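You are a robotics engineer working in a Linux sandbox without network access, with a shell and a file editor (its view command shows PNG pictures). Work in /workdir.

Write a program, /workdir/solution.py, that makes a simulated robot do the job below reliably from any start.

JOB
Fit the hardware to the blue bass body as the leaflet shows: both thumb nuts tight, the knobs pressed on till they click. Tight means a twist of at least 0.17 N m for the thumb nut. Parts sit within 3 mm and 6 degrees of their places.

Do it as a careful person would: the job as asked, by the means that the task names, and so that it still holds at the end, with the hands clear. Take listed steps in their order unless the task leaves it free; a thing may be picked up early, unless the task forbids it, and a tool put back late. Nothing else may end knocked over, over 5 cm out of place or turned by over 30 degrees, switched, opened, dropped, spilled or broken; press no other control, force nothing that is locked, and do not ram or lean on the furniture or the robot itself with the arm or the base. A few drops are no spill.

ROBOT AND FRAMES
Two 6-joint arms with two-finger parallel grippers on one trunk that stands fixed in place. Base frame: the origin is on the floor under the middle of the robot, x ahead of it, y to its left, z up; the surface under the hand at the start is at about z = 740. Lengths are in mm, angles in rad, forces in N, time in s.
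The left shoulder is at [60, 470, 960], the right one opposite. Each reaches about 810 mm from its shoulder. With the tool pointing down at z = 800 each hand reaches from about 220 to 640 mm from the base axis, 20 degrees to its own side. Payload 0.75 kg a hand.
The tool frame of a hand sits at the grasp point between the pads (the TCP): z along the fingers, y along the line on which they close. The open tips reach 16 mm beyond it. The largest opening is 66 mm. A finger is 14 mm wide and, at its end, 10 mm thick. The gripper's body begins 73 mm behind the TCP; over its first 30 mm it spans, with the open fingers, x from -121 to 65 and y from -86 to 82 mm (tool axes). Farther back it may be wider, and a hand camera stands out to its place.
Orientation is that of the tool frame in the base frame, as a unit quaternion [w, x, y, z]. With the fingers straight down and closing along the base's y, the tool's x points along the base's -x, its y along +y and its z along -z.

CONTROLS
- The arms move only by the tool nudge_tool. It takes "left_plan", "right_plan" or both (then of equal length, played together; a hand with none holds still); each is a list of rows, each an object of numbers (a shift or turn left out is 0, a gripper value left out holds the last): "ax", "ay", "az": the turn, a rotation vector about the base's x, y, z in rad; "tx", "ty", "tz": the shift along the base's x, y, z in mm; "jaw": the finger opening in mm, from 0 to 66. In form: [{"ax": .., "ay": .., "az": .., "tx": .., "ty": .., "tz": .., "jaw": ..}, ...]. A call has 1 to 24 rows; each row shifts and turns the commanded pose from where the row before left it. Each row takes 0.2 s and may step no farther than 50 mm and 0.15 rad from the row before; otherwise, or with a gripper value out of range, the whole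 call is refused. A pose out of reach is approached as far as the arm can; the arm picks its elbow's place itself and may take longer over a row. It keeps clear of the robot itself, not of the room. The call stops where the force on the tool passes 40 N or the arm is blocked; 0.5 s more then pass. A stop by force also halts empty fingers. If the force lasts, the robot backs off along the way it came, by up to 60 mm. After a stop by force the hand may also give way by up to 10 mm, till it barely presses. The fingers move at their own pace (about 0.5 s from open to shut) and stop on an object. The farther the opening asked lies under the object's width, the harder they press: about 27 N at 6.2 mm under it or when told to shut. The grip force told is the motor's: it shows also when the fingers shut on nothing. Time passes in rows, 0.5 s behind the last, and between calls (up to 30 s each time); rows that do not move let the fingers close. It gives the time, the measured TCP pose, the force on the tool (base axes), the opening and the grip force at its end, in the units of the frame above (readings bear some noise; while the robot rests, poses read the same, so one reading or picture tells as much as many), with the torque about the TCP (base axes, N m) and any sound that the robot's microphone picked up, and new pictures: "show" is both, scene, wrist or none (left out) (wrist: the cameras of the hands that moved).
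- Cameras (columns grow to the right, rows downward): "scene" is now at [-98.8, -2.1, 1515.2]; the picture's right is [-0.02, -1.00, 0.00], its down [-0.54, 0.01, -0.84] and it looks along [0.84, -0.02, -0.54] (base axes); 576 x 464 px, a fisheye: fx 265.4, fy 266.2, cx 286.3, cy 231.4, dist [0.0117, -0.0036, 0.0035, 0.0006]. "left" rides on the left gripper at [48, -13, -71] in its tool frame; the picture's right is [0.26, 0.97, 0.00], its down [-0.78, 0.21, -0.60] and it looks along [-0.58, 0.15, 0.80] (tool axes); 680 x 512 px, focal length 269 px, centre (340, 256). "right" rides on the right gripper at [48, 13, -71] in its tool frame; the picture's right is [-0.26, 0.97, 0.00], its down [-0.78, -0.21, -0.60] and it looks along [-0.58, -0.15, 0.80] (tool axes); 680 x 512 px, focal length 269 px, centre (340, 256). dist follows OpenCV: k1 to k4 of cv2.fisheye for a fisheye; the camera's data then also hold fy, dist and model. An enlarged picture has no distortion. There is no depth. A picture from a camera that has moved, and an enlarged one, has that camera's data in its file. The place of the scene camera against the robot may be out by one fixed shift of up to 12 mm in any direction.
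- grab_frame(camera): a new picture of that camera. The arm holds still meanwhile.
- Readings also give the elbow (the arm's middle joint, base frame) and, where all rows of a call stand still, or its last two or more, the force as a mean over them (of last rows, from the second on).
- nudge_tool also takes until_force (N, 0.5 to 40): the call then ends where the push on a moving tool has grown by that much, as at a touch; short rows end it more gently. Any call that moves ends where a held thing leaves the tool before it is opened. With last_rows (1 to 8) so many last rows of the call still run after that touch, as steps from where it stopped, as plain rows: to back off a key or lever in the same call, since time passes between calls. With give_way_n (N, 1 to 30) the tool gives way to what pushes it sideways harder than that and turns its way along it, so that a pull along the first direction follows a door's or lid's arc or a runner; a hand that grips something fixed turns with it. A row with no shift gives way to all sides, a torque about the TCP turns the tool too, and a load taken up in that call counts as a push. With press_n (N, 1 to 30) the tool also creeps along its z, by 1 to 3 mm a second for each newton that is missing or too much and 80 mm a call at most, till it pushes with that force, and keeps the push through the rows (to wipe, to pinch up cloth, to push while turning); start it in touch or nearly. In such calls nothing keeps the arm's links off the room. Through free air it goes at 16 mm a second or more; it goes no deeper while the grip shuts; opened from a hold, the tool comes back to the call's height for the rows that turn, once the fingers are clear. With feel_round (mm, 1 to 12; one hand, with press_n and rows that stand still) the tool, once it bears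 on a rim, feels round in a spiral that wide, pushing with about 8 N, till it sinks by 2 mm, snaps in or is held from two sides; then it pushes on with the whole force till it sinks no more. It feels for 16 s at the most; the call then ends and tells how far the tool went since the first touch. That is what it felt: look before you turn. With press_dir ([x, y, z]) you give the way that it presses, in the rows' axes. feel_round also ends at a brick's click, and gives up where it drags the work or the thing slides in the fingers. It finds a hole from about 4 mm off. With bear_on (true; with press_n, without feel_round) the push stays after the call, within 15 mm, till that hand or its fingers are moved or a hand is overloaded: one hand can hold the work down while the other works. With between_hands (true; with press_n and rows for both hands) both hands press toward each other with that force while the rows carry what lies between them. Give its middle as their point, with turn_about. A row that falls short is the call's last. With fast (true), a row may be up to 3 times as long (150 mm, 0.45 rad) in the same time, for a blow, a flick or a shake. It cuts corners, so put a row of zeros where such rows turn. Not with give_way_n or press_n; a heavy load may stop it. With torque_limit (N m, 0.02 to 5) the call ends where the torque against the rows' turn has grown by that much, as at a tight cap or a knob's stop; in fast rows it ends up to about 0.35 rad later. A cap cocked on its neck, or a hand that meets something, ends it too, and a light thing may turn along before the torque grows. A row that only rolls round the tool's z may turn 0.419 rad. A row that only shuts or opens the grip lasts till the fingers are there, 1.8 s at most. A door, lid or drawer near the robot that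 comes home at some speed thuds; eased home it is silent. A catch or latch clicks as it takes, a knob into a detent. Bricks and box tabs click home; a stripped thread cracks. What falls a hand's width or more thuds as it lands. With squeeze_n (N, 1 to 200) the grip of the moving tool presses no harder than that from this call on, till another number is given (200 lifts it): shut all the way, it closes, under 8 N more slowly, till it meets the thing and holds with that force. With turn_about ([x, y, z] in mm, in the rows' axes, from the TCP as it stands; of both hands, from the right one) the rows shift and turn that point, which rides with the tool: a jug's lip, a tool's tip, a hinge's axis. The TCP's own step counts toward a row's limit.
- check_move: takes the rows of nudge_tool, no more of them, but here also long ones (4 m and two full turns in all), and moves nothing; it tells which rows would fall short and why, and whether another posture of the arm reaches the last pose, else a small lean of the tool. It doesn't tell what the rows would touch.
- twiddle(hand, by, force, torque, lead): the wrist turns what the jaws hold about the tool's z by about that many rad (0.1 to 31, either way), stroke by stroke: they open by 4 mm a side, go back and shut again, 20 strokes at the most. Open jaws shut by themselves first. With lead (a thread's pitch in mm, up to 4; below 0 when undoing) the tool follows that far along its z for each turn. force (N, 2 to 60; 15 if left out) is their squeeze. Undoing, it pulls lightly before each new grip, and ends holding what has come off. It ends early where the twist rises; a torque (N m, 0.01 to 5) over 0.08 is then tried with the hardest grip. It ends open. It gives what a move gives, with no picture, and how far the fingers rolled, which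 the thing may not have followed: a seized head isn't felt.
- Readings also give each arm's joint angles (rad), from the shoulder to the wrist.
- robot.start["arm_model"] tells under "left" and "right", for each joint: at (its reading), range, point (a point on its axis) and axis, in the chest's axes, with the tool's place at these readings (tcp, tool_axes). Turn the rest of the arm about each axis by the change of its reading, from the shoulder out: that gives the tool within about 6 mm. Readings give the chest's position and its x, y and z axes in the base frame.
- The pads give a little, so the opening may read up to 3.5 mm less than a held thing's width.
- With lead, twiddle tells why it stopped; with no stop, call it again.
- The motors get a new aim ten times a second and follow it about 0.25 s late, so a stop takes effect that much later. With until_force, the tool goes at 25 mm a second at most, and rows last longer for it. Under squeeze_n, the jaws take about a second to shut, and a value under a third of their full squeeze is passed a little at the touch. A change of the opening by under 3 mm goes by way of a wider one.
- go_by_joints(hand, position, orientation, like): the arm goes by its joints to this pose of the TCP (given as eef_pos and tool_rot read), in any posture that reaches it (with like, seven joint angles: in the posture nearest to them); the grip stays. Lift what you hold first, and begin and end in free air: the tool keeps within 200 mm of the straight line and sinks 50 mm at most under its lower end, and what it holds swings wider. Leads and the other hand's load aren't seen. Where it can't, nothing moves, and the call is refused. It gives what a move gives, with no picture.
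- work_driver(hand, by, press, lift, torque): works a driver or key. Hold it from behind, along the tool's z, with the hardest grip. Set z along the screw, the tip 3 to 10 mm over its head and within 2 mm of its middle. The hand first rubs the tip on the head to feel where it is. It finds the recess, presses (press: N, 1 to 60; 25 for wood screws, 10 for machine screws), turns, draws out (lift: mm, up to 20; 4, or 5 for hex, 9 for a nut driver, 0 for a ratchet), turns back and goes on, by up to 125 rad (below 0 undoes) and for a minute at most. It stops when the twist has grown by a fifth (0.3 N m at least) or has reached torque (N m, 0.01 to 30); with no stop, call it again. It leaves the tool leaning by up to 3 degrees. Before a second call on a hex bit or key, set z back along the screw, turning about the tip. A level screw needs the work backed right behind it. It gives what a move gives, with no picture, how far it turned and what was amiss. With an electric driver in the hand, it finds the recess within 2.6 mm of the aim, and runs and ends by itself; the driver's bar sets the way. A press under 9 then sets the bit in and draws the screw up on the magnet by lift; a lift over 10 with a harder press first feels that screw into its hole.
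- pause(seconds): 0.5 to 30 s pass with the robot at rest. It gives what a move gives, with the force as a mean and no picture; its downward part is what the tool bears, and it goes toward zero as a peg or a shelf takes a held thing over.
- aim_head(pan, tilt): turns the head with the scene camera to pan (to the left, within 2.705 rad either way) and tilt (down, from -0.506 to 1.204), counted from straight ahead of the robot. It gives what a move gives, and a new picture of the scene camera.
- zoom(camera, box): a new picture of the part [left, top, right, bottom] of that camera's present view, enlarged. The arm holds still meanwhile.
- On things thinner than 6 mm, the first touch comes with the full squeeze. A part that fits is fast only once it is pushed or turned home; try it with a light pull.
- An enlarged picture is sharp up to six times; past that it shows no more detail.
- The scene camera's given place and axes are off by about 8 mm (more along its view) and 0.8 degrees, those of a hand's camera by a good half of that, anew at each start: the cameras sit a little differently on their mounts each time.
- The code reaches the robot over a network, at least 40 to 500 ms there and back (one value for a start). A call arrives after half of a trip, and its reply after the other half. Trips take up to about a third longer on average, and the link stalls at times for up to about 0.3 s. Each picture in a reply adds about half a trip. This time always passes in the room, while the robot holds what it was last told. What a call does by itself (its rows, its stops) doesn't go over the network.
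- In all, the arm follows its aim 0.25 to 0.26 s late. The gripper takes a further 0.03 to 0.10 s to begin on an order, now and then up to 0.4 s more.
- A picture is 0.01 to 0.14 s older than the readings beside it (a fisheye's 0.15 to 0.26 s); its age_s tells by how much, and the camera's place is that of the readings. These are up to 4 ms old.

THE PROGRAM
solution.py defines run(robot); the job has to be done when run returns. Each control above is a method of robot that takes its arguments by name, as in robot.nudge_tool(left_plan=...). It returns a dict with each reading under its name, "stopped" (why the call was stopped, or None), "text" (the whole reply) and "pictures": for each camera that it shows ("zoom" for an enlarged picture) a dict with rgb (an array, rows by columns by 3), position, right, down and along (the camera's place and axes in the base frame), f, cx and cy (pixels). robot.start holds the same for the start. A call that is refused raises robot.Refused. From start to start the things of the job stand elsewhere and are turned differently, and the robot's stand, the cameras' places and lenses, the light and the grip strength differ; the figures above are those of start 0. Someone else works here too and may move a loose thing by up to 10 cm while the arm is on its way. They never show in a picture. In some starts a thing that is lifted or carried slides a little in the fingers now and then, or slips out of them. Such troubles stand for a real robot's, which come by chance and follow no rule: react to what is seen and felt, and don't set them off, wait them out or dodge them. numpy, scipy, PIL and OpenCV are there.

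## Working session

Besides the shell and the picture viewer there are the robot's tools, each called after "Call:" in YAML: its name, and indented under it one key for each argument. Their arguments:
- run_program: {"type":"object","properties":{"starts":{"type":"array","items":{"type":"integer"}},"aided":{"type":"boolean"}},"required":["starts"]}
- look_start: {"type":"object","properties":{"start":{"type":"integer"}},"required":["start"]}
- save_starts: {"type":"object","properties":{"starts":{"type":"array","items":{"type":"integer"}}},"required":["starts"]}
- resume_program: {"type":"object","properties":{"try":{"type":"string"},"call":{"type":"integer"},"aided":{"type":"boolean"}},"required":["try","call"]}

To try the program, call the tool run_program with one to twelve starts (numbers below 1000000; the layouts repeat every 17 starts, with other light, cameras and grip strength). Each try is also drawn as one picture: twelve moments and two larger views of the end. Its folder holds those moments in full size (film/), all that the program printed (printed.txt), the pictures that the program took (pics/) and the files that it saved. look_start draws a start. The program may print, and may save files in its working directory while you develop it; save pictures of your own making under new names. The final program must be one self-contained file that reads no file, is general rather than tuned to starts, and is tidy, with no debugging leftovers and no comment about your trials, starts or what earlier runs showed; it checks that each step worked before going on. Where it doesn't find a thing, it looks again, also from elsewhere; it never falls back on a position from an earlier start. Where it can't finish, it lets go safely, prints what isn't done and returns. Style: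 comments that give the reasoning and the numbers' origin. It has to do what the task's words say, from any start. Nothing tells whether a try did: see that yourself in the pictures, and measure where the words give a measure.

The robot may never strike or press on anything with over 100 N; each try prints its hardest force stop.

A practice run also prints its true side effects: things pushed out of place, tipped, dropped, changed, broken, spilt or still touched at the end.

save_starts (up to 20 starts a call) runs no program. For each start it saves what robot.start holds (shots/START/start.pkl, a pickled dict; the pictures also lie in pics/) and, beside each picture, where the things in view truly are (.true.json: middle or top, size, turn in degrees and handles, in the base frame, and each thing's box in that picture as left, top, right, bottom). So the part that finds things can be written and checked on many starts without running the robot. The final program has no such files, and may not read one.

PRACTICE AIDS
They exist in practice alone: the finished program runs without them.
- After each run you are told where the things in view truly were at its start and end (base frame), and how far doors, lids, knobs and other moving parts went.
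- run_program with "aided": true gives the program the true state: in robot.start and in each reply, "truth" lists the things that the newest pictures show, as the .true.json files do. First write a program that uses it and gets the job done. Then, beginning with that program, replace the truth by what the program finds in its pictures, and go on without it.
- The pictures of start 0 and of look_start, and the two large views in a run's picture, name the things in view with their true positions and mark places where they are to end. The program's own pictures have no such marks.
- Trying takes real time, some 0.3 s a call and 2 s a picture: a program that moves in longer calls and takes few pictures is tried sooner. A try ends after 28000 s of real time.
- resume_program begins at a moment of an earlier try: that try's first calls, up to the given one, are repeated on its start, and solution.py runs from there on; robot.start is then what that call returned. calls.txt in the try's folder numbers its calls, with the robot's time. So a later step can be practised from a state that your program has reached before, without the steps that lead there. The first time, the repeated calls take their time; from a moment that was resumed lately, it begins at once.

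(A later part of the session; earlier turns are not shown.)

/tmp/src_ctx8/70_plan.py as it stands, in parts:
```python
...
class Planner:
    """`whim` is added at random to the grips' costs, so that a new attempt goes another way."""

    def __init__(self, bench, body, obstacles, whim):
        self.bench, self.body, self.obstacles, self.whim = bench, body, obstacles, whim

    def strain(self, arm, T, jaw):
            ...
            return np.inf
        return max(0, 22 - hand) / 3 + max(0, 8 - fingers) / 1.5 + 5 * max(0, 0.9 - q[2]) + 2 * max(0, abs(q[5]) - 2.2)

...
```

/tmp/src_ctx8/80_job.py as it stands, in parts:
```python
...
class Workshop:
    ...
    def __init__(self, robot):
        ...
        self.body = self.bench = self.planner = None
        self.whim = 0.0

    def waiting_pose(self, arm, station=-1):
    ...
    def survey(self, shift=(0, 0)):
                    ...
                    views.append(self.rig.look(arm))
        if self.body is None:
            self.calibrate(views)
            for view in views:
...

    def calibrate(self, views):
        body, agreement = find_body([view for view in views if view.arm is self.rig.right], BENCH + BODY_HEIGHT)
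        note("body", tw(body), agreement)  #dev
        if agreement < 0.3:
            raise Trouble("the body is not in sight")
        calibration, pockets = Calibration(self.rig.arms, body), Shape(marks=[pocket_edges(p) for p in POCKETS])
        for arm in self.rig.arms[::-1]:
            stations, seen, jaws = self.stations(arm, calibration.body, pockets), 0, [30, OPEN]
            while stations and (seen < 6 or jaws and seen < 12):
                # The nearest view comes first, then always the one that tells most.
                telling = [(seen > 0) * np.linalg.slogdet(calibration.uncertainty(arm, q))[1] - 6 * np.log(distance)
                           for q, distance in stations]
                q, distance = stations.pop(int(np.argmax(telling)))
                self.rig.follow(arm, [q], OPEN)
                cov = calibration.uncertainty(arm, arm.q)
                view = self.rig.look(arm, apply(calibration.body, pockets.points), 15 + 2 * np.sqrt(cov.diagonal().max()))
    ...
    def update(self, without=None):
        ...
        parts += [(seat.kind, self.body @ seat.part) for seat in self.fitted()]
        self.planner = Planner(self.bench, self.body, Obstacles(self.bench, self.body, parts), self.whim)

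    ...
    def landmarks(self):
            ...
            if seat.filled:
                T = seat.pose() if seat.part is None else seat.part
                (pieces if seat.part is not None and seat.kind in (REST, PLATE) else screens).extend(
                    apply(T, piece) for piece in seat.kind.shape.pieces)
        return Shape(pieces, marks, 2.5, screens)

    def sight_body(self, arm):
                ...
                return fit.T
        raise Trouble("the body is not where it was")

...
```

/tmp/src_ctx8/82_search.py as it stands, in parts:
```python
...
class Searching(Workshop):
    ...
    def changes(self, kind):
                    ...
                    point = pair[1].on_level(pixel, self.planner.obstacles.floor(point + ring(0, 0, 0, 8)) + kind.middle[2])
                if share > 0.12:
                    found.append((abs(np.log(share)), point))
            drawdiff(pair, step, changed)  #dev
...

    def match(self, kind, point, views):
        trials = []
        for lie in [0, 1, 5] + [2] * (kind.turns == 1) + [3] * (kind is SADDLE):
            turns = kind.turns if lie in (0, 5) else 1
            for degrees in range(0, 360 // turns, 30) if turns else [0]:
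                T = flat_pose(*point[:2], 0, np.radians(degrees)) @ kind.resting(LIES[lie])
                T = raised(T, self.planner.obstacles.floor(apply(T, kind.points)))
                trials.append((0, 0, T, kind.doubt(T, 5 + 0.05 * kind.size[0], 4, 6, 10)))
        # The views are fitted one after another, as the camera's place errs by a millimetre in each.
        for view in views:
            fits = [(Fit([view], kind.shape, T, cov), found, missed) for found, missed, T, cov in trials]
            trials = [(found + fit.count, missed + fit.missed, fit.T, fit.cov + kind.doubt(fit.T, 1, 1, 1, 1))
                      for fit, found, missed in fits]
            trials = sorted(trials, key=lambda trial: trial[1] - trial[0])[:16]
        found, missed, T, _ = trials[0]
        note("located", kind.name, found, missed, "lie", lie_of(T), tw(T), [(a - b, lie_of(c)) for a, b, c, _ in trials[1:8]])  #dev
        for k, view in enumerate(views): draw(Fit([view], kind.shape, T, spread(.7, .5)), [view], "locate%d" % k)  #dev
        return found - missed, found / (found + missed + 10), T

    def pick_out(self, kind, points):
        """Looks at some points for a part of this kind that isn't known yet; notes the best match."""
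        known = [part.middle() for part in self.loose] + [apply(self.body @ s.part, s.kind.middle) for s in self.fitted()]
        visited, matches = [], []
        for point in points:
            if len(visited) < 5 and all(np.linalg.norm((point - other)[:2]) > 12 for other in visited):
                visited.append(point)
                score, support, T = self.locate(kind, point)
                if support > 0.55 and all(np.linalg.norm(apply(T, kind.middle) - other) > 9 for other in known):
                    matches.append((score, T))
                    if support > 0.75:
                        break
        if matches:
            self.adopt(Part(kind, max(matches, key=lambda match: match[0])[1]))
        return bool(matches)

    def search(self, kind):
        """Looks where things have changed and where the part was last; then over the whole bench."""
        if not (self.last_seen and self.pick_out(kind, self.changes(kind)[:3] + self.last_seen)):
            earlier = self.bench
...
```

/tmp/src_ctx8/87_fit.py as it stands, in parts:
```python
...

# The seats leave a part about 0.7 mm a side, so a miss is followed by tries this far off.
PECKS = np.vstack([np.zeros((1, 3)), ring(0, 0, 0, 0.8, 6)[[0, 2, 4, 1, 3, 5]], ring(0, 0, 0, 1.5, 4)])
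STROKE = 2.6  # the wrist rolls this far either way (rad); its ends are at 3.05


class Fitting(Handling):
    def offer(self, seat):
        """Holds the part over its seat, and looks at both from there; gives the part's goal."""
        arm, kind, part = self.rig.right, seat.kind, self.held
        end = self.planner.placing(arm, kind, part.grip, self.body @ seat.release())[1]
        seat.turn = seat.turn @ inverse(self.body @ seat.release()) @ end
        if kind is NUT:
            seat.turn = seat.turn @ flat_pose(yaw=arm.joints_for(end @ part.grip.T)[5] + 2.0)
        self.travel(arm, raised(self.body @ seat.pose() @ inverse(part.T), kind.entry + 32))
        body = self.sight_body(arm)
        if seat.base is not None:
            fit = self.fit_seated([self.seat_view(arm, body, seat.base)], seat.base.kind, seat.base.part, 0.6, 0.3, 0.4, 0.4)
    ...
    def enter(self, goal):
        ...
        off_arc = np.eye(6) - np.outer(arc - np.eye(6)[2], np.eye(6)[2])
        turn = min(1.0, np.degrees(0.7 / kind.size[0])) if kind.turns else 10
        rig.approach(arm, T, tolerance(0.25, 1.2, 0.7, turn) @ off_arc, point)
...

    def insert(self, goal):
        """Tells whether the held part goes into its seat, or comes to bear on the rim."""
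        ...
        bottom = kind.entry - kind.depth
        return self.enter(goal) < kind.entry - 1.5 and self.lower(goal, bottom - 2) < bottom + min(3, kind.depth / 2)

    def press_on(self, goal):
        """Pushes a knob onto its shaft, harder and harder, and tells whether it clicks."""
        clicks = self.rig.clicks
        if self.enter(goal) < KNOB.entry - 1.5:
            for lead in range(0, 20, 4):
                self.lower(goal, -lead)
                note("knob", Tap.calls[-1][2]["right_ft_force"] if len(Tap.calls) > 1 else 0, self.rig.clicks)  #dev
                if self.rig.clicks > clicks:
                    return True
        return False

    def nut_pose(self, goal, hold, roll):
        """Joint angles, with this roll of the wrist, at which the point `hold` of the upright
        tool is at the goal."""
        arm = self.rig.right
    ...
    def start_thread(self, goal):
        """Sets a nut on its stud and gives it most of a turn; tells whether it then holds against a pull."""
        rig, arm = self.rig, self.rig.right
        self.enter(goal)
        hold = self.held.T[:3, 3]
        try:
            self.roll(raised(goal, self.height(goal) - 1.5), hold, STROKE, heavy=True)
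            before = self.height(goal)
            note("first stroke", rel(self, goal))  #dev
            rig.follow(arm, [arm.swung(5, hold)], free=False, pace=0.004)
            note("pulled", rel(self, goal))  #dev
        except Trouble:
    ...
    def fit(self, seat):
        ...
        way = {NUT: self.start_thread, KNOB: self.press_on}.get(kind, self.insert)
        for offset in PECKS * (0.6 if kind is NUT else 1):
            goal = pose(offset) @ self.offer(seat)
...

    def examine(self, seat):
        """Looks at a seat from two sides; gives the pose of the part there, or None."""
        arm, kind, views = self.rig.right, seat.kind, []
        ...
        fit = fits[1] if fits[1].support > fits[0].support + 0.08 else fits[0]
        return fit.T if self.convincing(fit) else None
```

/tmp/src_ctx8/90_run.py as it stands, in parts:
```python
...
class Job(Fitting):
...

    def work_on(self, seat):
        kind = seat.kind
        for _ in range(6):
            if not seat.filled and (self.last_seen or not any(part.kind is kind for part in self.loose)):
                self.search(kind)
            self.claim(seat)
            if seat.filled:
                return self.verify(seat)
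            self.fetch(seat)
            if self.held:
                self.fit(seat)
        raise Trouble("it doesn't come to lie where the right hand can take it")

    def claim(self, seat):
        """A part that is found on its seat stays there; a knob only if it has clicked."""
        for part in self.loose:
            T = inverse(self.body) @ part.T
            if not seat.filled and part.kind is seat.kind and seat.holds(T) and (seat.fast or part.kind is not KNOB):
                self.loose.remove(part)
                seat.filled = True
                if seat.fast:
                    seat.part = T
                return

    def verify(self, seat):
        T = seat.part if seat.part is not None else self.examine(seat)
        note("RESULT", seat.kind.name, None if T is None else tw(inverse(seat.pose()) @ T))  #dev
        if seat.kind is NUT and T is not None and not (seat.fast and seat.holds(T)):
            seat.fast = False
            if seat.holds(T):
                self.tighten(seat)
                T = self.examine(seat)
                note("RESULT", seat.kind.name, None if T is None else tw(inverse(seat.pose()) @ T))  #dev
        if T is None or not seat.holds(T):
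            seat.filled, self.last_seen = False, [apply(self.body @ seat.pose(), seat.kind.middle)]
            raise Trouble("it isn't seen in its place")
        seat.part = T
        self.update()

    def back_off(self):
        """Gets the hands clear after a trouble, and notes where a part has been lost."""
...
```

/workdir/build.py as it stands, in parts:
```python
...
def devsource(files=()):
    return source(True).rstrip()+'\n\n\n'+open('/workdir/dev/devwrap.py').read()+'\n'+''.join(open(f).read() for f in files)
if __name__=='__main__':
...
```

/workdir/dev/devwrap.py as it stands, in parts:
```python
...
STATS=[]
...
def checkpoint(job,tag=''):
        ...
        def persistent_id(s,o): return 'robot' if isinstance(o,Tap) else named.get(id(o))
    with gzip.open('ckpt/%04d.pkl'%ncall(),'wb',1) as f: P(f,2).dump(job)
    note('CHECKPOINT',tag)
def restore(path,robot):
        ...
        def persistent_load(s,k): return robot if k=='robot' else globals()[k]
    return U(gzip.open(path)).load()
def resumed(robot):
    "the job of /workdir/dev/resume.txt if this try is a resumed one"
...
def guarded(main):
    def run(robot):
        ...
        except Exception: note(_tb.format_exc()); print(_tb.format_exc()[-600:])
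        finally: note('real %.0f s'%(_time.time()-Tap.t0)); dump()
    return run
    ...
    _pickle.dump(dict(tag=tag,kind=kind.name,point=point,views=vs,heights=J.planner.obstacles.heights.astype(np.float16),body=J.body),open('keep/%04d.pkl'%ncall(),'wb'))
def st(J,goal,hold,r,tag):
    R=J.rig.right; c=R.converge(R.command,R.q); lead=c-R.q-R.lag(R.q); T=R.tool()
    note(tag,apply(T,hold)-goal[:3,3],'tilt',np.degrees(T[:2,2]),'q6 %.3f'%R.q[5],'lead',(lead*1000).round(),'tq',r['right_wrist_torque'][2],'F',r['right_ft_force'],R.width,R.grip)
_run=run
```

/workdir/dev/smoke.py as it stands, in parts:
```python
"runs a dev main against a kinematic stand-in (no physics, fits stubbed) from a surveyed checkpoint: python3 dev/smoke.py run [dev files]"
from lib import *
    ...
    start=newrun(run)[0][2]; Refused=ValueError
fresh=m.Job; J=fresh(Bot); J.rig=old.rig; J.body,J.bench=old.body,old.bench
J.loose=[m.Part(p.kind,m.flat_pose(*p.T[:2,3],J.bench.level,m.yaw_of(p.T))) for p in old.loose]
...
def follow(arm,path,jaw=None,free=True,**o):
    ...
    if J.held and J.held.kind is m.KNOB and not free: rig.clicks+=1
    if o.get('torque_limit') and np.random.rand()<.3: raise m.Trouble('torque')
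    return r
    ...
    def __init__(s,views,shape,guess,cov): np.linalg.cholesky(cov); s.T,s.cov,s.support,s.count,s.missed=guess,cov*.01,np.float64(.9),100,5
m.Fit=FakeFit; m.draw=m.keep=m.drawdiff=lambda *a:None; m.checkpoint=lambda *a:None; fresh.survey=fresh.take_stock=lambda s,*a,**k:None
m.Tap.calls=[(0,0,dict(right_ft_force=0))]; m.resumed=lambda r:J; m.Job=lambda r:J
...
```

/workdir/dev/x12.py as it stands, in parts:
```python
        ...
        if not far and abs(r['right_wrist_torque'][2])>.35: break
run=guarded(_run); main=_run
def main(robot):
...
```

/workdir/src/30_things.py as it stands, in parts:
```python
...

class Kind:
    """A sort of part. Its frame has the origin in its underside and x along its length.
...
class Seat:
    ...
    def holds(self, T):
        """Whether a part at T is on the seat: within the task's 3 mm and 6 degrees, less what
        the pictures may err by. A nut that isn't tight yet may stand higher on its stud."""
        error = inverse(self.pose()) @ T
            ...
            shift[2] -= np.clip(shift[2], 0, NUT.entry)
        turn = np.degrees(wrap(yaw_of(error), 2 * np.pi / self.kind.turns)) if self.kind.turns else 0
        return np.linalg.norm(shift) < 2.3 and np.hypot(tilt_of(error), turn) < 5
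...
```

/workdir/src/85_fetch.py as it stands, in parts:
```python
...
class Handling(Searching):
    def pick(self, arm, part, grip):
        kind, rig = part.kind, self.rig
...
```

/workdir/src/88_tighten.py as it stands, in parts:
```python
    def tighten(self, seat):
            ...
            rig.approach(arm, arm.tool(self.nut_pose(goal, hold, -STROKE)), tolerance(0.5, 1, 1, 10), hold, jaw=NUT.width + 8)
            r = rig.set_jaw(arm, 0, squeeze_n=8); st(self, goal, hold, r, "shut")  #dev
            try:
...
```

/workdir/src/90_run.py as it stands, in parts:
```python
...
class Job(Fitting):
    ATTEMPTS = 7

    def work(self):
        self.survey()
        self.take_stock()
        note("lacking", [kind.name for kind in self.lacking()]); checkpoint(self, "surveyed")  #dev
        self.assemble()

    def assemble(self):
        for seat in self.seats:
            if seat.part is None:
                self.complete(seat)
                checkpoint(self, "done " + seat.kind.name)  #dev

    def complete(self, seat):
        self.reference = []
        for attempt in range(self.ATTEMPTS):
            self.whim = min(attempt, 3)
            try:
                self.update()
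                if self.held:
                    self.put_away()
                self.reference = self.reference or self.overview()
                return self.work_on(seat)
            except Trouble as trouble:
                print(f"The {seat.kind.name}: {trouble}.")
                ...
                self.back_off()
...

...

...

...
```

```bash
cd /workdir && python3 - <<'E'
def sub(f,a,b,n=1):
    s=open(f).read(); assert s.count(a)>=1,(f,a); open(f,'w').write(s.replace(a,b,n))
def between(f,a,b,new):
    s=open(f).read(); i=s.index(a); j=s.index(b,i) if b else len(s); open(f,'w').write(s[:i]+new+s[j:])
open('dev/ed.py','w').write('''def sub(f,a,b,n=1):
    f='/workdir/'+f; s=open(f).read(); assert s.count(a)>=1,(f,a); open(f,'w').write(s.replace(a,b,n))
def between(f,a,b,new):
    f='/workdir/'+f; s=open(f).read(); i=s.index(a); j=s.index(b,i) if b else len(s); open(f,'w').write(s[:i]+new+s[j:])
''')
f='src/82_search.py'
between(f,"    def match(self","    def pick_out(",'''    def match(self, kind, point, views):
        floor, guesses = self.planner.obstacles.floor, []
        for lie in [0, 1, 5] + [2] * (kind.turns == 1) + [3] * (kind is SADDLE):
            turns = kind.turns if lie in (0, 5) else 1
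            for degrees in range(0, 360 // turns, 30) if turns else [0]:
                T = flat_pose(*point[:2], 0, np.radians(degrees)) @ kind.resting(LIES[lie])
                guesses.append(raised(T, floor(apply(T, kind.points))))
        trials = self.rank(kind, views, guesses, (5 + 0.05 * kind.size[0], 4, 6, 10))
        # A wrong way up often finds the outline sooner than the right one, which has more to
        # match. So the best of each way gets a second go, and so does the winner, turned over.
        guesses = list({lie_of(T): T for _, _, T in trials[::-1]}.values())
        guesses += [trials[0][2] @ turn_about(kind.middle, np.pi * axis) for axis in np.eye(3)]
        for doubt in ((4, 5, 5, 5), (1.5, 2, 2, 2)):
            trials = self.rank(kind, views, guesses, doubt)[:4]
            guesses = [T for _, _, T in trials]
        found, missed, T = trials[0]
        note("located", kind.name, found, missed, "lie", lie_of(T), tw(T), [(a - b, lie_of(c)) for a, b, c in trials[1:]])  #dev
        for k, view in enumerate(views): draw(Fit([view], kind.shape, T, spread(.7, .5)), [view], "locate%d" % k)  #dev
        return found - missed, found / (found + missed + 10), Fit(views, kind.shape, T, kind.doubt(T, 1, 2, 1, 1)).T

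    @staticmethod
    def rank(kind, views, guesses, doubt):
        """Fits the guesses to one view after another, as the camera's place errs by a millimetre
        in each. Gives the edge samples found and missed, and the pose, of the best ones."""
        trials = [(0, 0, T, kind.doubt(T, *doubt)) for T in guesses]
        for view in views:
            fits = [(Fit([view], kind.shape, T, cov), found, missed) for found, missed, T, cov in trials]
            trials = [(found + fit.count, missed + fit.missed, fit.T, fit.cov + kind.doubt(fit.T, 1, 1, 1, 1))
                      for fit, found, missed in fits]
            trials = sorted(trials, key=lambda trial: trial[1] - trial[0])[:16]
        return [trial[:3] for trial in trials]

''')
E
cat > dev/t_match.py <<'E'
from lib import *
import time,types
m=module(build.devsource([])); m.draw=lambda *a:None
def load_keep(f):
    d=pickle.load(open(f,'rb')); vs=[]
    for v in d['views']:
        w=m.View(dict(rgb=cv2.imdecode(v['jpg'],1),f=v['f'],cx=v['centre'][0],cy=v['centre'][1]),v['camera']); w.open=np.unpackbits(v['open'])[:w.open.size].reshape(w.open.shape); vs.append(w)
    ob=m.Obstacles.__new__(m.Obstacles); ob.grid=m.Grid(2.0); ob.heights=d['heights'].astype(float)
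    J=m.Job.__new__(m.Job); J.planner=types.SimpleNamespace(obstacles=ob); J.body=d['body']
    return J,next(k for k in vars(m).values() if isinstance(k,m.Kind) and k.name==d['kind']),d['point'],vs
if __name__=='__main__':
  for a in sys.argv[1:]:
    for f in sorted(glob.glob('/workdir/runs/%s/keep/%s.pkl'%tuple(a.split(':')))):
        J,kind,p,vs=load_keep(f); t=time.time(); out=[]; m.note=lambda *a:out.append(a[-1])
        s,sup,T=J.match(kind,p,vs); l=m.lie_of(T)
        print(f[14:25],f[-8:-4],kind.name,s,round(sup,2),'lie',l,'tilt %.1f'%m.tilt_of(T@m.inverse(m.LIES[l])),'mid',m.apply(T,kind.middle),'low %.1f'%m.apply(T,kind.points)[:,2].min(),out,'%.0fs'%(time.time()-t))
E
cd dev && python3 -W ignore t_match.py '022_start58:*' '022_start59:*' '022_start62:*' '022_start63:01[3-5]*' '022_start63:0234'
```

```text
022_start58 0162 bridge -377 0.19 lie 5 tilt 23.5 mid [ 406.08 -386.94  753.44] low 723.2 [[(-390, 5), (-535, 1), (-561, 2)]] 31s
022_start58 0170 bridge 112 0.56 lie 5 tilt 16.0 mid [ 469.24 -273.26  779.92] low 764.8 [[(-9, 5), (-69, 1), (-109, 2)]] 26s
022_start58 0177 bridge 1164 0.88 lie 0 tilt 14.6 mid [ 438.12 -272.4   798.83] low 784.0 [[(1077, 0), (519, 5), (433, 5)]] 25s
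022_start59 0138 bridge 978 0.83 lie 0 tilt 11.3 mid [ 443.4  -264.53  796.21] low 783.2 [[(463, 5), (461, 5), (429, 5)]] 25s
022_start62 0122 bridge 861 0.8 lie 0 tilt 0.2 mid [ 315.01 -410.22  746.35] low 738.9 [[(540, 5), (538, 5), (221, 5)]] 22s
022_start63 0130 bridge -368 0.24 lie 5 tilt 16.9 mid [333.22   0.63 783.98] low 766.0 [[(-428, 1), (-438, 2), (-442, 1)]] 28s
022_start63 0137 bridge -309 0.28 lie 1 tilt 7.9 mid [ 311.76 -157.16  802.46] low 769.0 [[(-350, 2), (-469, 1), (-507, 2)]] 19s
022_start63 0144 bridge 189 0.64 lie 2 tilt 10.4 mid [208.4  -97.55 766.84] low 737.9 [[(108, 1), (-50, 5), (-83, 1)]] 14s
022_start63 0152 bridge 988 0.84 lie 0 tilt 1.4 mid [ 368.34 -408.25  746.31] low 738.2 [[(573, 5), (569, 5), (353, 5)]] 16s
022_start63 0234 bridge 155 0.84 lie 1 tilt 24.1 mid [ 164.66 -180.61  875.65] low 846.7 [[(150, 1), (64, 5), (42, 2)]] 12s
```

```bash
cd /workdir && python3 - <<'E'
import sys; sys.path.insert(0,'dev')
from ed import *
f='src/82_search.py'
sub(f,"                if share > 0.12:\n","                if share > 0.12 and self.bench.inland[grid.index(point)] > 8:\n")
between(f,"    def pick_out(","    def search(",'''    def settled(self, kind, T):
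        """A part that is seen about flat on the bench or on the body's face is taken to lie just so."""
        up = (T @ inverse(LIES[lie_of(T)]))[:3, 2]
        flat = turn_about(apply(T, kind.middle), np.cross(up, (0, 0, 1))) @ T
        rise = min(np.array([self.bench.level, self.body[2, 3]]) - apply(flat, kind.points)[:, 2].min(), key=abs)
        return raised(flat, rise) if lean_of(T) < 4 and abs(rise) < 3.5 else T

    def pick_out(self, kind, points):
        """Looks at some points for a part of this kind that isn't known yet; notes the best match.
        Where the part is, about 0.8 of its edges are found; where it isn't, seldom over 0.6."""
        known = [part.middle() for part in self.loose] + [apply(self.body @ s.part, s.kind.middle) for s in self.fitted()]
        visited, matches = [], []
        for point in points:
            if len(visited) < 6 and all(np.linalg.norm((point - other)[:2]) > 12 for other in visited):
                visited.append(point)
                score, support, T = self.locate(kind, point)
                middle = apply(T, kind.middle)
                plausible = self.bench.inland[self.bench.grid.index(middle)] > 4 and middle[2] < self.body[2, 3] + 45
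                if support > 0.62 and plausible and all(np.linalg.norm(middle - other) > 9 for other in known):
                    matches.append((score, T))
                    if support > 0.75:
                        break
        if matches:
            self.adopt(Part(kind, self.settled(kind, max(matches, key=lambda match: match[0])[1])))
        return bool(matches)

''')
sub(f,"self.changes(kind)[:3]","self.changes(kind)[:4]")
sub('src/30_things.py','''class Kind:''','''def lean_of(T):
    """By how many degrees a part is off the nearest way to lie flat."""
    return tilt_of(T @ inverse(LIES[lie_of(T)]))


class Kind:''')
between('src/30_things.py','''        the pictures may err by. A nut''','''        turn = np.degrees(wrap(''','''        the pictures may err by. A nut may stand anywhere on its stud."""
        error = inverse(self.pose()) @ T
        shift = apply(error, self.kind.middle) - self.kind.middle
        if self.kind is NUT:
            shift[2] -= np.clip(shift[2], -2, NUT.entry)
''')
f='src/70_plan.py'
sub(f,'''    """`whim` is added at random to the grips' costs, so that a new attempt goes another way."""

    def __init__(self, bench, body, obstacles, whim):
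        self.bench, self.body, self.obstacles, self.whim = bench, body, obstacles, whim
''','''    """A new attempt is to go another way: up to `whim` is added to the grips' costs at random,
    and the poses of the tool that have proved `blocked` are shunned."""

    def __init__(self, bench, body, obstacles, whim, blocked):
        self.bench, self.body, self.obstacles, self.whim, self.blocked = bench, body, obstacles, whim, blocked
''')
sub(f,'''        return max(0, 22 - hand) / 3 + max(0, 8 - fingers) / 1.5 + 5 * max(0, 0.9 - q[2]) + 2 * max(0, abs(q[5]) - 2.2)''',
'''        shunned = sum(max(0, 12 - np.linalg.norm((T - other) @ (0, 30, -40, 1)) / 2) for other in self.blocked)
        cramped = max(0, 22 - hand) / 3 + max(0, 8 - fingers) / 1.5
        return shunned + cramped + 5 * max(0, 0.9 - q[2]) + 2 * max(0, abs(q[5]) - 2.2)''')
f='src/80_job.py'
sub(f,"        self.whim = 0.0\n","        self.whim, self.blocked, self.mapped = 0.0, [], False\n")
sub(f,"parts), self.whim)","parts), self.whim, self.blocked)")
between(f,"        if self.body is None:\n            self.calibrate","        drawmap",'''        body, agreement = find_body([view for view in views if view.arm is self.rig.right], BENCH + BODY_HEIGHT)
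        note("body", tw(body), agreement)  #dev
        if agreement < 0.3:
            raise Trouble("the body is not in sight")
        if self.body is None:
            self.calibrate(body)
            for view in views:
                view.camera = view.arm.tool(view.q) @ view.arm.mount
                self.rig.hide_fingers(view.arm, view)
        elif not self.mapped:
            self.body = raised(body, self.body[2, 3] - body[2, 3])
        self.bench, self.mapped = Bench(views, self.body, [part.points() for part in self.loose]), True
        self.update()
''')
between(f,"    def calibrate(self, views):","        calibration, pockets =","    def calibrate(self, body):\n")
sub(f,'''        raise Trouble("the body is not where it was")''','''        self.mapped = False
        raise Trouble("the body is not where it was")''')
sub(f,"screens)\n\n    def sight_body","screens)\n\n    def sight_body")
f='src/85_fetch.py'
between(f,"    def pick(self","        rig.set_jaw(arm, 0",'''    def sight_part(self, arm, part):
        """Gives a loose part's pose as it is seen from right above it."""
        kind, view = part.kind, self.rig.look(arm, part.points(), 10)
        guesses = [part.T] + [part.T @ turn_about(kind.middle, (0, 0, np.pi))] * (kind.turns == 1)
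        fits = [Fit([view], kind.shape, T, kind.doubt(T, 4, 1.5, 0.5 + 0.2 * lean_of(T), 3)) for T in guesses]
        note("hover", kind.name, [round(float(fit.support), 2) for fit in fits], fits[0].count, tw(inverse(part.T) @ fits[0].T)); draw(fits[0], [view], "hover_" + kind.name)  #dev
        if self.convincing(fits[-1]) and fits[-1].support > fits[0].support + 0.04:
            part.T = self.settled(kind, fits[-1].T)
            raise Trouble("it lies the other way round")
        if not self.convincing(fits[0]):
            self.lose(part)
            raise Trouble("it is no longer where it was")
        return fits[0].T

    def lose(self, part):
        self.loose.remove(part)
        self.last_seen = [part.middle()]

    def pick(self, arm, part, grip):
        kind, rig = part.kind, self.rig
        self.update()
        self.travel(arm, raised(part.T @ grip.start, HOVER))
        T = self.sight_part(arm, part) @ grip.start
        try:
            rig.approach(arm, raised(T, np.ptp(part.points()[:, 2])), tolerance(2, 5, 2, 2), step=15, jaw=grip.opening)
            rig.approach(arm, T, tolerance(0.9, 1, 1, 1.2), PAD, step=5)
        except Blocked:
            self.blocked.append(T)
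            raise
        note("grip at", deg6(arm.error(T, PAD)))  #dev
        self.lose(part)
''')
f='src/87_fit.py'
between(f,"# The seats leave","class Fitting",'''STROKE = 2.6  # the wrist rolls this far either way (rad); its ends are at 3.05


def next_aim(misses):
    """Where a seat most likely lies, as a shift from where it is seen, after some misses.
    The pictures err by about 0.8 mm, and the seats leave a part about 0.7 mm a side."""
    aims = corners(np.arange(-3, 3.1, 0.2), np.arange(-3, 3.1, 0.2), [0])
    odds = np.exp(-0.5 * np.sum(aims ** 2, 1) / 0.8 ** 2)
    for miss in misses:
        odds *= 1 - 0.9 * np.exp(-0.5 * np.sum((aims - miss)[:, :2] ** 2, 1) / 0.6 ** 2)
    return aims[odds.argmax()]


''')
between(f,"        turn = min(1.0, np.degrees(0.7","    def insert(",'''        turn = min(1.2, np.degrees(0.9 / kind.size[0])) if kind.turns else 10
        rig.approach(arm, T, tolerance(0.45, 1.5, 0.9, turn) @ off_arc, point)
        note("lined up", deg6(off_arc @ arm.error(T, point)))  #dev
        for depth in (4, 6.5):  # a sticking shoulder falls short by up to 4 mm; 6.5 mm on a rim press with 10 N
            if self.height(goal) > kind.entry - 1.5:
                self.swing_to(goal, kind.entry - depth)
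                note("dipped", rel(self, goal))  #dev
        return self.height(goal)

    def swing_to(self, goal, height):
        arm = self.rig.right
        self.rig.follow(arm, [arm.swung(height - self.height(goal), self.held.T[:3, 3])], free=False, pace=0.004)

''')
between(f,"    def press_on(","    def nut_pose(",'''    def press_on(self, goal):
        """Pushes a knob down its shaft, with up to 25 N, till it clicks. One that has reached
        the bottom is never drawn up again, as it would take the plate along."""
        clicks = self.rig.clicks
        if self.enter(goal) > KNOB.entry - 1.5:
            return False
        for lead in range(0, 20, 4):
            self.lower(goal, -lead)
            note("knob", Tap.calls[-1][2]["right_ft_force"] if len(Tap.calls) > 1 else 0, self.rig.clicks)  #dev
            if self.rig.clicks > clicks:
                return True
        return self.height(goal) < 2

''')
sub(f,'''            rig.follow(arm, [arm.swung(5, hold)], free=False, pace=0.004)
''','''            self.swing_to(goal, before + 5)
''')
sub(f,'''        rig, arm = self.rig, self.rig.right
        self.enter(goal)
        hold = self.held.T[:3, 3]
        try:
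            self.roll(raised(goal, self.height(goal) - 1.5), hold, STROKE, heavy=True)''','''        self.enter(goal)
        try:
            self.roll(raised(goal, self.height(goal) - 1.5), self.held.T[:3, 3], STROKE, heavy=True)''')
between(f,"        for offset in PECKS","    def examine(",'''        misses = []
        for attempt in range(12):
            if attempt % 3 == 0 or kind is NUT:
                goal = self.offer(seat)
            checkpoint(self, "offered " + kind.name) if not misses else None  #dev
            if way(pose(next_aim(misses)) @ goal):
                seat.filled, seat.fast, self.last_seen = True, kind is not NUT, []
                note("IN", kind.name, len(misses))  #dev
                return self.let_go()
            misses.append((arm.tool() @ self.held.T - goal)[:3, 3])
            if self.height(goal) < kind.entry - 2:
                self.lower(goal, kind.entry)
            self.swing_to(goal, kind.entry + 5)
        raise Trouble("it doesn't go into its seat")

''')
open('src/88_tighten.py','w').write('''
    def snug(self, goal, hold):
        """Turns the gripped nut on in three short steps, and tells whether it resists. The wrist's
        friction alone reads up to 0.1 N m; on a tight nut the pads slip at 0.25 to 0.3."""
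        arm, twists = self.rig.right, []
        for _ in range(3):
            q = arm.q + 0.15 * np.eye(6)[5]
            reply = self.rig.follow(arm, [q], free=False, pace=0.14)
            twists.append(reply["right_wrist_torque"][2])
            st(self, goal, hold, reply, "snug")  #dev
        return np.mean(twists) > 0.2

    def tighten(self, seat):
        """Runs a nut down its stud, stroke by stroke with the hardest grip, till it is tight."""
        rig, arm = self.rig, self.rig.right
        hold = np.array([0, 0, TIP + NUT.hold[2] + 1])
        self.travel(arm, arm.tool(self.nut_pose(raised(self.body @ seat.pose(), 45), hold, -STROKE)))
        goal = self.sight_body(arm) @ seat.pose()
        for _ in range(12):
            start = arm.tool(self.nut_pose(goal, hold, -STROKE))
            rig.approach(arm, start, tolerance(0.7, 1.2, 1, 10), hold, jaw=NUT.width + 8)
            reply = rig.set_jaw(arm, 0, squeeze_n=FULL)
            st(self, goal, hold, reply, "shut")  #dev
            if not NUT.width - 2.5 < arm.width < NUT.width + 1.5:
                raise Trouble("the fingers missed it")
            try:
                reply = self.roll(goal, hold, STROKE - 0.3, heavy=True, torque_limit=0.14)
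                st(self, goal, hold, reply, "fwd")  #dev
                resists = reply["right_wrist_torque"][2] > 0.17
            except Blocked:
                st(self, goal, hold, Tap.calls[-1][2], "stop")  #dev
                resists = True
            seat.fast = resists and self.snug(goal, hold)
            rig.relax(arm)
            rig.set_jaw(arm, NUT.width + 8)
            if seat.fast:
                return rig.lift(arm, 30)
            self.roll(goal, hold, -STROKE)
        raise Trouble("it doesn't get tight")
''')
f='src/90_run.py'
between(f,"    def work(self):","    def work_on(",'''    def work(self):
        self.persist("bench", self.prepare)
        note("lacking", [kind.name for kind in self.lacking()]); checkpoint(self, "surveyed")  #dev
        self.assemble()

    def prepare(self):
        self.survey(RANDOM.uniform(-25, 25, 2) * (self.whim > 0))
        self.take_stock()

    def assemble(self):
        for _ in range(3):
            for seat in self.seats:
                if seat.part is None:
                    self.reference = []
                    self.persist(seat.kind.name, self.complete, seat)
                    checkpoint(self, "done " + seat.kind.name)  #dev
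            self.persist("last look", self.review)
            if len(self.fitted()) == len(self.seats):
                return

    def persist(self, name, step, *arguments):
        for attempt in range(self.ATTEMPTS):
            self.whim = min(attempt, 3)
            try:
                return step(*arguments)
            except Trouble as trouble:
                print(f"The {name}: {trouble}.")
                note("TROUBLE", name, trouble)  #dev
                self.back_off()
                checkpoint(self, "backed off")  #dev
        raise Trouble(f"gave up on the {name}")

    def complete(self, seat):
        self.update()
        if self.held:
            self.put_away()
        if not self.mapped:
            self.survey()
        self.reference = self.reference or self.overview()
        self.work_on(seat)

    def review(self):
        """Looks over all the seats once more, as a part may have been pushed by the next."""
        arm = self.rig.right
        if not self.mapped:
            self.survey()
        for kind in dict.fromkeys(seat.kind for seat in self.fitted()):
            seats = [seat for seat in self.fitted() if seat.kind is kind]
            middle = np.mean([apply(self.body @ seat.part, kind.middle) for seat in seats], 0)
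            self.travel(arm, next(self.planner.viewpoints(arm, middle, 170), arm.tool()))
            body = self.sight_body(arm)
            for seat in seats:
                fit = self.fit_seated([self.seat_view(arm, body, seat)], kind, seat.part, 1, 0.5, 1, 1.5)
                if not (self.convincing(fit) and seat.holds(fit.T)):
                    T = self.examine(seat)
                    note("REVIEW", kind.name, None if T is None else tw(inverse(seat.pose()) @ T))  #dev
                    if T is None or not seat.holds(T):
                        self.vacate(seat)

    def vacate(self, seat):
        seat.part, seat.filled = None, False
        self.last_seen = [apply(self.body @ seat.pose(), seat.kind.middle)]

''')
between(f,"    def verify(","    def back_off(",'''    def verify(self, seat):
        T = seat.part if seat.part is not None else self.examine(seat)
        note("RESULT", seat.kind.name, None if T is None else tw(inverse(seat.pose()) @ T))  #dev
        if seat.kind is NUT and not seat.fast and T is not None and seat.holds(T):
            self.tighten(seat)
            T = self.examine(seat)
            note("RESULT", seat.kind.name, None if T is None else tw(inverse(seat.pose()) @ T))  #dev
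            if T is not None and (T - seat.pose())[2, 3] > 3:
                seat.fast = False
                raise Trouble("it has stuck above its seat")
        if T is None or not seat.holds(T):
            self.vacate(seat)
            raise Trouble("it isn't seen in its place")
        seat.part = T
        self.update()

''')
sub(f,"ATTEMPTS = 7","ATTEMPTS = 8")
E
grep -n "seat.base.part\|base.part\|\.base" src/*.py | cut -c1-170
```

```text
src/30_things.py:151:        self.kind, self.base, self.part = kind, base, None
src/30_things.py:156:        return (np.eye(4) if self.base is None else self.base.part) @ self.place @ self.turn
src/87_fit.py:30:        if seat.base is not None:
src/87_fit.py:31:            fit = self.fit_seated([self.seat_view(arm, body, seat.base)], seat.base.kind, seat.base.part, 0.6, 0.3, 0.4, 0.4)
src/87_fit.py:33:                body = body @ fit.T @ inverse(seat.base.part)
```

```bash
cd /workdir && python3 - <<'E'
import sys; sys.path.insert(0,'dev')
from ed import *
f='src/30_things.py'
sub(f,'''        return (np.eye(4) if self.base is None else self.base.part) @ self.place @ self.turn
''','''        return (np.eye(4) if self.base is None else self.base.known()) @ self.place @ self.turn

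    def known(self):
        """Where the part is, as well as that is known."""
        return self.pose() if self.part is None else self.part
''')
sub('src/80_job.py','''                T = seat.pose() if seat.part is None else seat.part
                (pieces if seat.part is not None and seat.kind in (REST, PLATE) else screens).extend(
                    apply(T, piece) for piece in seat.kind.shape.pieces)''','''                outlined = seat.part is not None and seat.kind in (REST, PLATE)
                (pieces if outlined else screens).extend(apply(seat.known(), piece) for piece in seat.kind.shape.pieces)''')
f='src/87_fit.py'
between(f,'''        """Pushes a knob down''',"    def nut_pose(",'''        """Pushes a knob down its shaft till it clicks: that takes 7 N, and it gets up to 20. One
        that has reached the bottom is never drawn up again, as it would take the plate along."""
        clicks = self.rig.clicks
        if self.enter(goal) > KNOB.entry - 1.5:
            return False
        for lead in range(0, 16, 4):
            self.lower(goal, -lead)
            note("knob", Tap.calls[-1][2]["right_ft_force"] if len(Tap.calls) > 1 else 0, self.rig.clicks)  #dev
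            if self.rig.clicks > clicks:
                return True
        return self.height(goal) < 2

''')
sub(f,"        misses = []\n","        misses, clicks = [], self.rig.clicks\n")
sub(f,"True, kind is not NUT, []","True, kind is KNOB and self.rig.clicks > clicks, []")
f='src/90_run.py'
between(f,"    def assemble(self):","    def persist(",'''    def assemble(self):
        for _ in range(len(self.seats) + 6):
            seat = next((seat for seat in self.seats if seat.part is None), None)
            if seat is None:
                return
            self.reference = []
            self.persist(seat.kind.name, self.complete, seat)
            checkpoint(self, "done " + seat.kind.name)  #dev
            if seat.kind in (SADDLE, KNOB) and all(other.filled for other in self.seats if other.kind is seat.kind):
                self.persist("body", self.review)

''')
between(f,"    def review(self):","    def back_off(",'''    def work_on(self, seat):
        for _ in range(6):
            if seat.filled:
                return self.verify(seat)
            if self.last_seen or not any(part.kind is seat.kind for part in self.loose):
                self.search(seat.kind)
            for part in self.loose:
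                T = inverse(self.body) @ part.T
                if part.kind is seat.kind and seat.holds(T):
                    self.loose.remove(part)
                    seat.filled = True
                    return self.verify(seat, T)
            self.fetch(seat)
            if self.held:
                self.fit(seat)
        raise Trouble("it doesn't come to lie where the right hand can take it")

    def verify(self, seat, seen=None):
        """Makes sure of a part that lies on its seat, and tightens it if it is a nut. A knob
        that has clicked needs no look, and a tight nut only for its height."""
        T = seat.pose() if seat.kind is KNOB and seat.fast else self.examine(seat, seen)
        note("RESULT", seat.kind.name, None if T is None else tw(inverse(seat.pose()) @ T))  #dev
        if not seat.fast and (T is None or not seat.holds(T)):
            self.vacate(seat)
            raise Trouble("it isn't seen in its place")
        if seat.kind is NUT:
            if not seat.fast:
                self.tighten(seat)
            T = self.examine(seat, seat.pose())
            note("RESULT", seat.kind.name, tw(inverse(seat.pose()) @ T))  #dev
            if (T - seat.pose())[2, 3] > 3:
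                seat.fast = False
                raise Trouble("it has stuck above its seat")
        seat.part = T
        self.update()

    def vacate(self, seat):
        seat.part, seat.filled = None, False
        self.last_seen = [apply(self.body @ seat.pose(), seat.kind.middle)]

    def review(self):
        """Looks once more at the parts that merely lie in their seats, since the fingers have
        worked beside them. One that is out of place is fitted anew."""
        arm = self.rig.right
        if not self.mapped:
            self.survey()
        for kind in (SADDLE, PICKUP, REST, PLATE):
            seats = [seat for seat in self.fitted() if seat.kind is kind]
            if seats:
                middle = np.mean([apply(self.body @ seat.part, kind.middle) for seat in seats], 0)
                self.travel(arm, next(self.planner.viewpoints(arm, middle, 170), arm.tool()))
                body = self.sight_body(arm)
                fits = [self.fit_seated([self.seat_view(arm, body, seat)], kind, seat.part, 1, 0.5, 1, 1.5) for seat in seats]
                for seat in [seat for seat, fit in zip(seats, fits) if not (self.convincing(fit) and seat.holds(fit.T))]:
                    T = self.examine(seat)
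                    note("REVIEW", kind.name, None if T is None else tw(inverse(seat.pose()) @ T))  #dev
                    if T is None or not seat.holds(T):
                        self.vacate(seat)

''')
f='src/87_fit.py'
sub(f,'''    def examine(self, seat):
        """Looks at a seat from two sides; gives the pose of the part there, or None."""''','''    def examine(self, seat, default=None):
        """Looks at a seat from two sides; gives the pose of the part there, if it is made out."""''')
sub(f,"return fit.T if self.convincing(fit) else None","return fit.T if self.convincing(fit) else default")
f='dev/devwrap.py'
between(f,"def st(J","run=guarded(_run)",'''def st(J,goal,hold,r,tag):
    R=J.rig.right; T=R.tool(); tr=''
    if 'truth' in J.rig.robot.start:
        t=[x for x in J.rig.robot.grab_frame(camera='right').get('truth',[]) if 'nut' in x['name'] and np.linalg.norm(np.array(x['centre'][:2])-goal[:2,3])<20]
        tr=[(x['yaw'],x['centre'][2]) for x in t]
    note(tag,(apply(T,hold)-goal[:3,3]).round(1),'q6 %.3f'%R.q[5],'lead',(R.lead()*1000).round(),'tq',r['right_wrist_torque'][2],'F',r['right_ft_force'],R.width,R.grip,tr)
_run=run
''')
sub(f,"finally: note('real","finally: note('STATS',[(k,len(v),round(np.mean([x[0] for x in v]),1),round(np.mean([x[1]>1 for x in v]),2)) for k in sorted({round(x[2],2) for x in STATS}) for v in [[x for x in STATS if round(x[2],2)==k]]]); note('real")
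sub('dev/smoke.py',"J.body,J.bench=old.body,old.bench","J.body,J.bench,J.mapped=old.body,old.bench,True\nfor a in J.rig.arms: a.rebase()")
sub('dev/smoke.py',"raise m.Trouble('torque')","raise m.Blocked('torque')")
sub('dev/smoke.py',"m.checkpoint=lambda","m.st=m.checkpoint=lambda")
E
python3 -W ignore dev/smoke.py 020_start51 && tail -3 /tmp/smoke/notes.txt | cut -c1-200
```

```text
Traceback (most recent call last):
  File "<stdin>", line 110, in <module>
  File "/workdir/dev/ed.py", line 4, in between
    f='/workdir/'+f; s=open(f).read(); i=s.index(a); j=s.index(b,i) if b else len(s); open(f,'w').write(s[:i]+new+s[j:])
                                                       ~~~~~~~^^^^^
ValueError: substring not found
Traceback (most recent call last):
  File "/workdir/dev/smoke.py", line 33, in <module>
    t=time.time(); m.main(Bot); print('calls',N[0],'fitted',len(J.fitted()),'%.0f s'%(time.time()-t)); os.system('grep -a "TROUBLE\|relay" /tmp/smoke/notes.txt | cut -c1-150')
                   ^^^^^^
AttributeError: module 'm' has no attribute 'main'
```

```bash
cd /workdir && tail -8 dev/devwrap.py | cut -c1-200; python3 - <<'E'
import sys; sys.path.insert(0,'dev')
from ed import *
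f='dev/devwrap.py'
between(f,"def st(J",None,'''def st(J,goal,hold,r,tag):
    R=J.rig.right; T=R.tool(); tr=''
    if 'truth' in J.rig.robot.start:
        t=[x for x in J.rig.robot.grab_frame(camera='right').get('truth',[]) if 'nut' in x['name'] and np.linalg.norm(np.array(x['centre'][:2])-goal[:2,3])<20]
        tr=[(x['yaw'],x['centre'][2]) for x in t]
    note(tag,(apply(T,hold)-goal[:3,3]).round(1),'q6 %.3f'%R.q[5],'lead',(R.lead()*1000).round(),'tq',r['right_wrist_torque'][2],'F',r['right_ft_force'],R.width,R.grip,tr)
_run=main=run
run=guarded(_run)
''')
sub(f,"finally: note('real","finally: note('STATS',[(k,len(v),round(np.mean([x[0] for x in v]),1),round(np.mean([x[1]>1 for x in v]),2)) for k in sorted({round(x[2],2) for x in STATS}) for v in [[x for x in STATS if round(x[2],2)==k]]]); note('real")
sub('dev/smoke.py',"J.body,J.bench=old.body,old.bench","J.body,J.bench,J.mapped=old.body,old.bench,True\nfor a in J.rig.arms: a.rebase()")
sub('dev/smoke.py',"raise m.Trouble('torque')","raise m.Blocked('torque')")
sub('dev/smoke.py',"m.checkpoint=lambda","m.st=m.checkpoint=lambda")
E
python3 -W ignore dev/smoke.py 020_start51 && tail -3 /tmp/smoke/notes.txt | cut -c1-200
```

```text
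def keep(tag,kind,point,views,J):
    _os.makedirs('keep',exist_ok=True)
    vs=[dict(jpg=cv2.imencode('.jpg',v.rgb,[1,95])[1],f=v.f,centre=v.centre,camera=v.camera,open=np.packbits(v.open)) for v in views]
    _pickle.dump(dict(tag=tag,kind=kind.name,point=point,views=vs,heights=J.planner.obstacles.heights.astype(np.float16),body=J.body),open('keep/%04d.pkl'%ncall(),'wb'))
def st(J,goal,hold,r,tag):
    R=J.rig.right; c=R.converge(R.command,R.q); lead=c-R.q-R.lag(R.q); T=R.tool()
    note(tag,apply(T,hold)-goal[:3,3],'tilt',np.degrees(T[:2,2]),'q6 %.3f'%R.q[5],'lead',(lead*1000).round(),'tq',r['right_wrist_torque'][2],'F',r['right_ft_force'],R.width,R.grip)
_run=run
[0] relay right 8.54 7.2 [ 440.   -560.    739.77    0.      0.   -140.  ] tilt -24.0 skew 0.0
[0] relay left 6.82 1.75 [280.    40.   739.77   0.     0.    40.  ] tilt 20.0 skew 0.0
[0] relay left 2.67 0.0 [ 280.      0.    739.77    0.      0.   -100.  ] tilt 0.0 skew 0.0
[0] relay left 6.31 0.87 [ 280.     40.    739.77    0.      0.   -120.  ] tilt -30.0 skew 0.0
[0] relay left 0.87 0.0 [400.    20.   739.77   0.     0.    80.  ] tilt 0.0 skew 0.0
[0] relay left 0.74 0.0 [300.    60.   739.77   0.    -0.   180.  ] tilt 0.0 skew 0.0
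[0] relay left 7.72 6.85 [420.     0.   739.77   0.     0.    60.  ] tilt 36.0 skew 30.0
[0] relay right 3.08 1.75 [ 440.   -560.    739.77    0.     -0.    180.  ] tilt 20.0 skew 0.0
[0] relay right 2.62 2.62 [ 440.   -600.    739.77    0.      0.      0.  ] tilt -30.0 skew 0.0
All parts are fitted.
calls 547 fitted 15 90 s
[0] seated thumb rest 0.9 100 [0. 0. 0. 0. 0. 0.] sd [0.1  0.1  0.05 0.1  0.1  0.15]
[0] landmarks 0.9 100 [0. 0. 0. 0. 0. 0.] sd [0.15 0.15 0.08 0.02 0.02 0.05]
[0] seated control plate 0.9 100 [0. 0. 0. 0. 0. 0.] sd [0.1  0.1  0.05 0.1  0.1  0.15]
```

```bash
cd /workdir && python3 - <<'E'
import sys; sys.path.insert(0,'dev')
from ed import *
f='dev/devwrap.py'
sub(f,"    with gzip.open('ckpt/%04d.pkl'%ncall(),'wb',1) as f: P(f,2).dump(job)\n","    planner,job.planner=job.planner,None\n    with gzip.open('ckpt/%04d.pkl'%ncall(),'wb',1) as f: P(f,2).dump(job)\n    job.planner=planner\n")
sub(f,"    return U(gzip.open(path)).load()\n","    job=U(gzip.open(path)).load()\n    if job.planner is None and job.bench is not None: job.update()\n    return job\n")
E
df -h /workdir | tail -1; du -sh runs; python3 build.py dev
```

```text
/dev/vda        252G  5.5G   76G   7% /
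4.0G	runs
2325 lines
```

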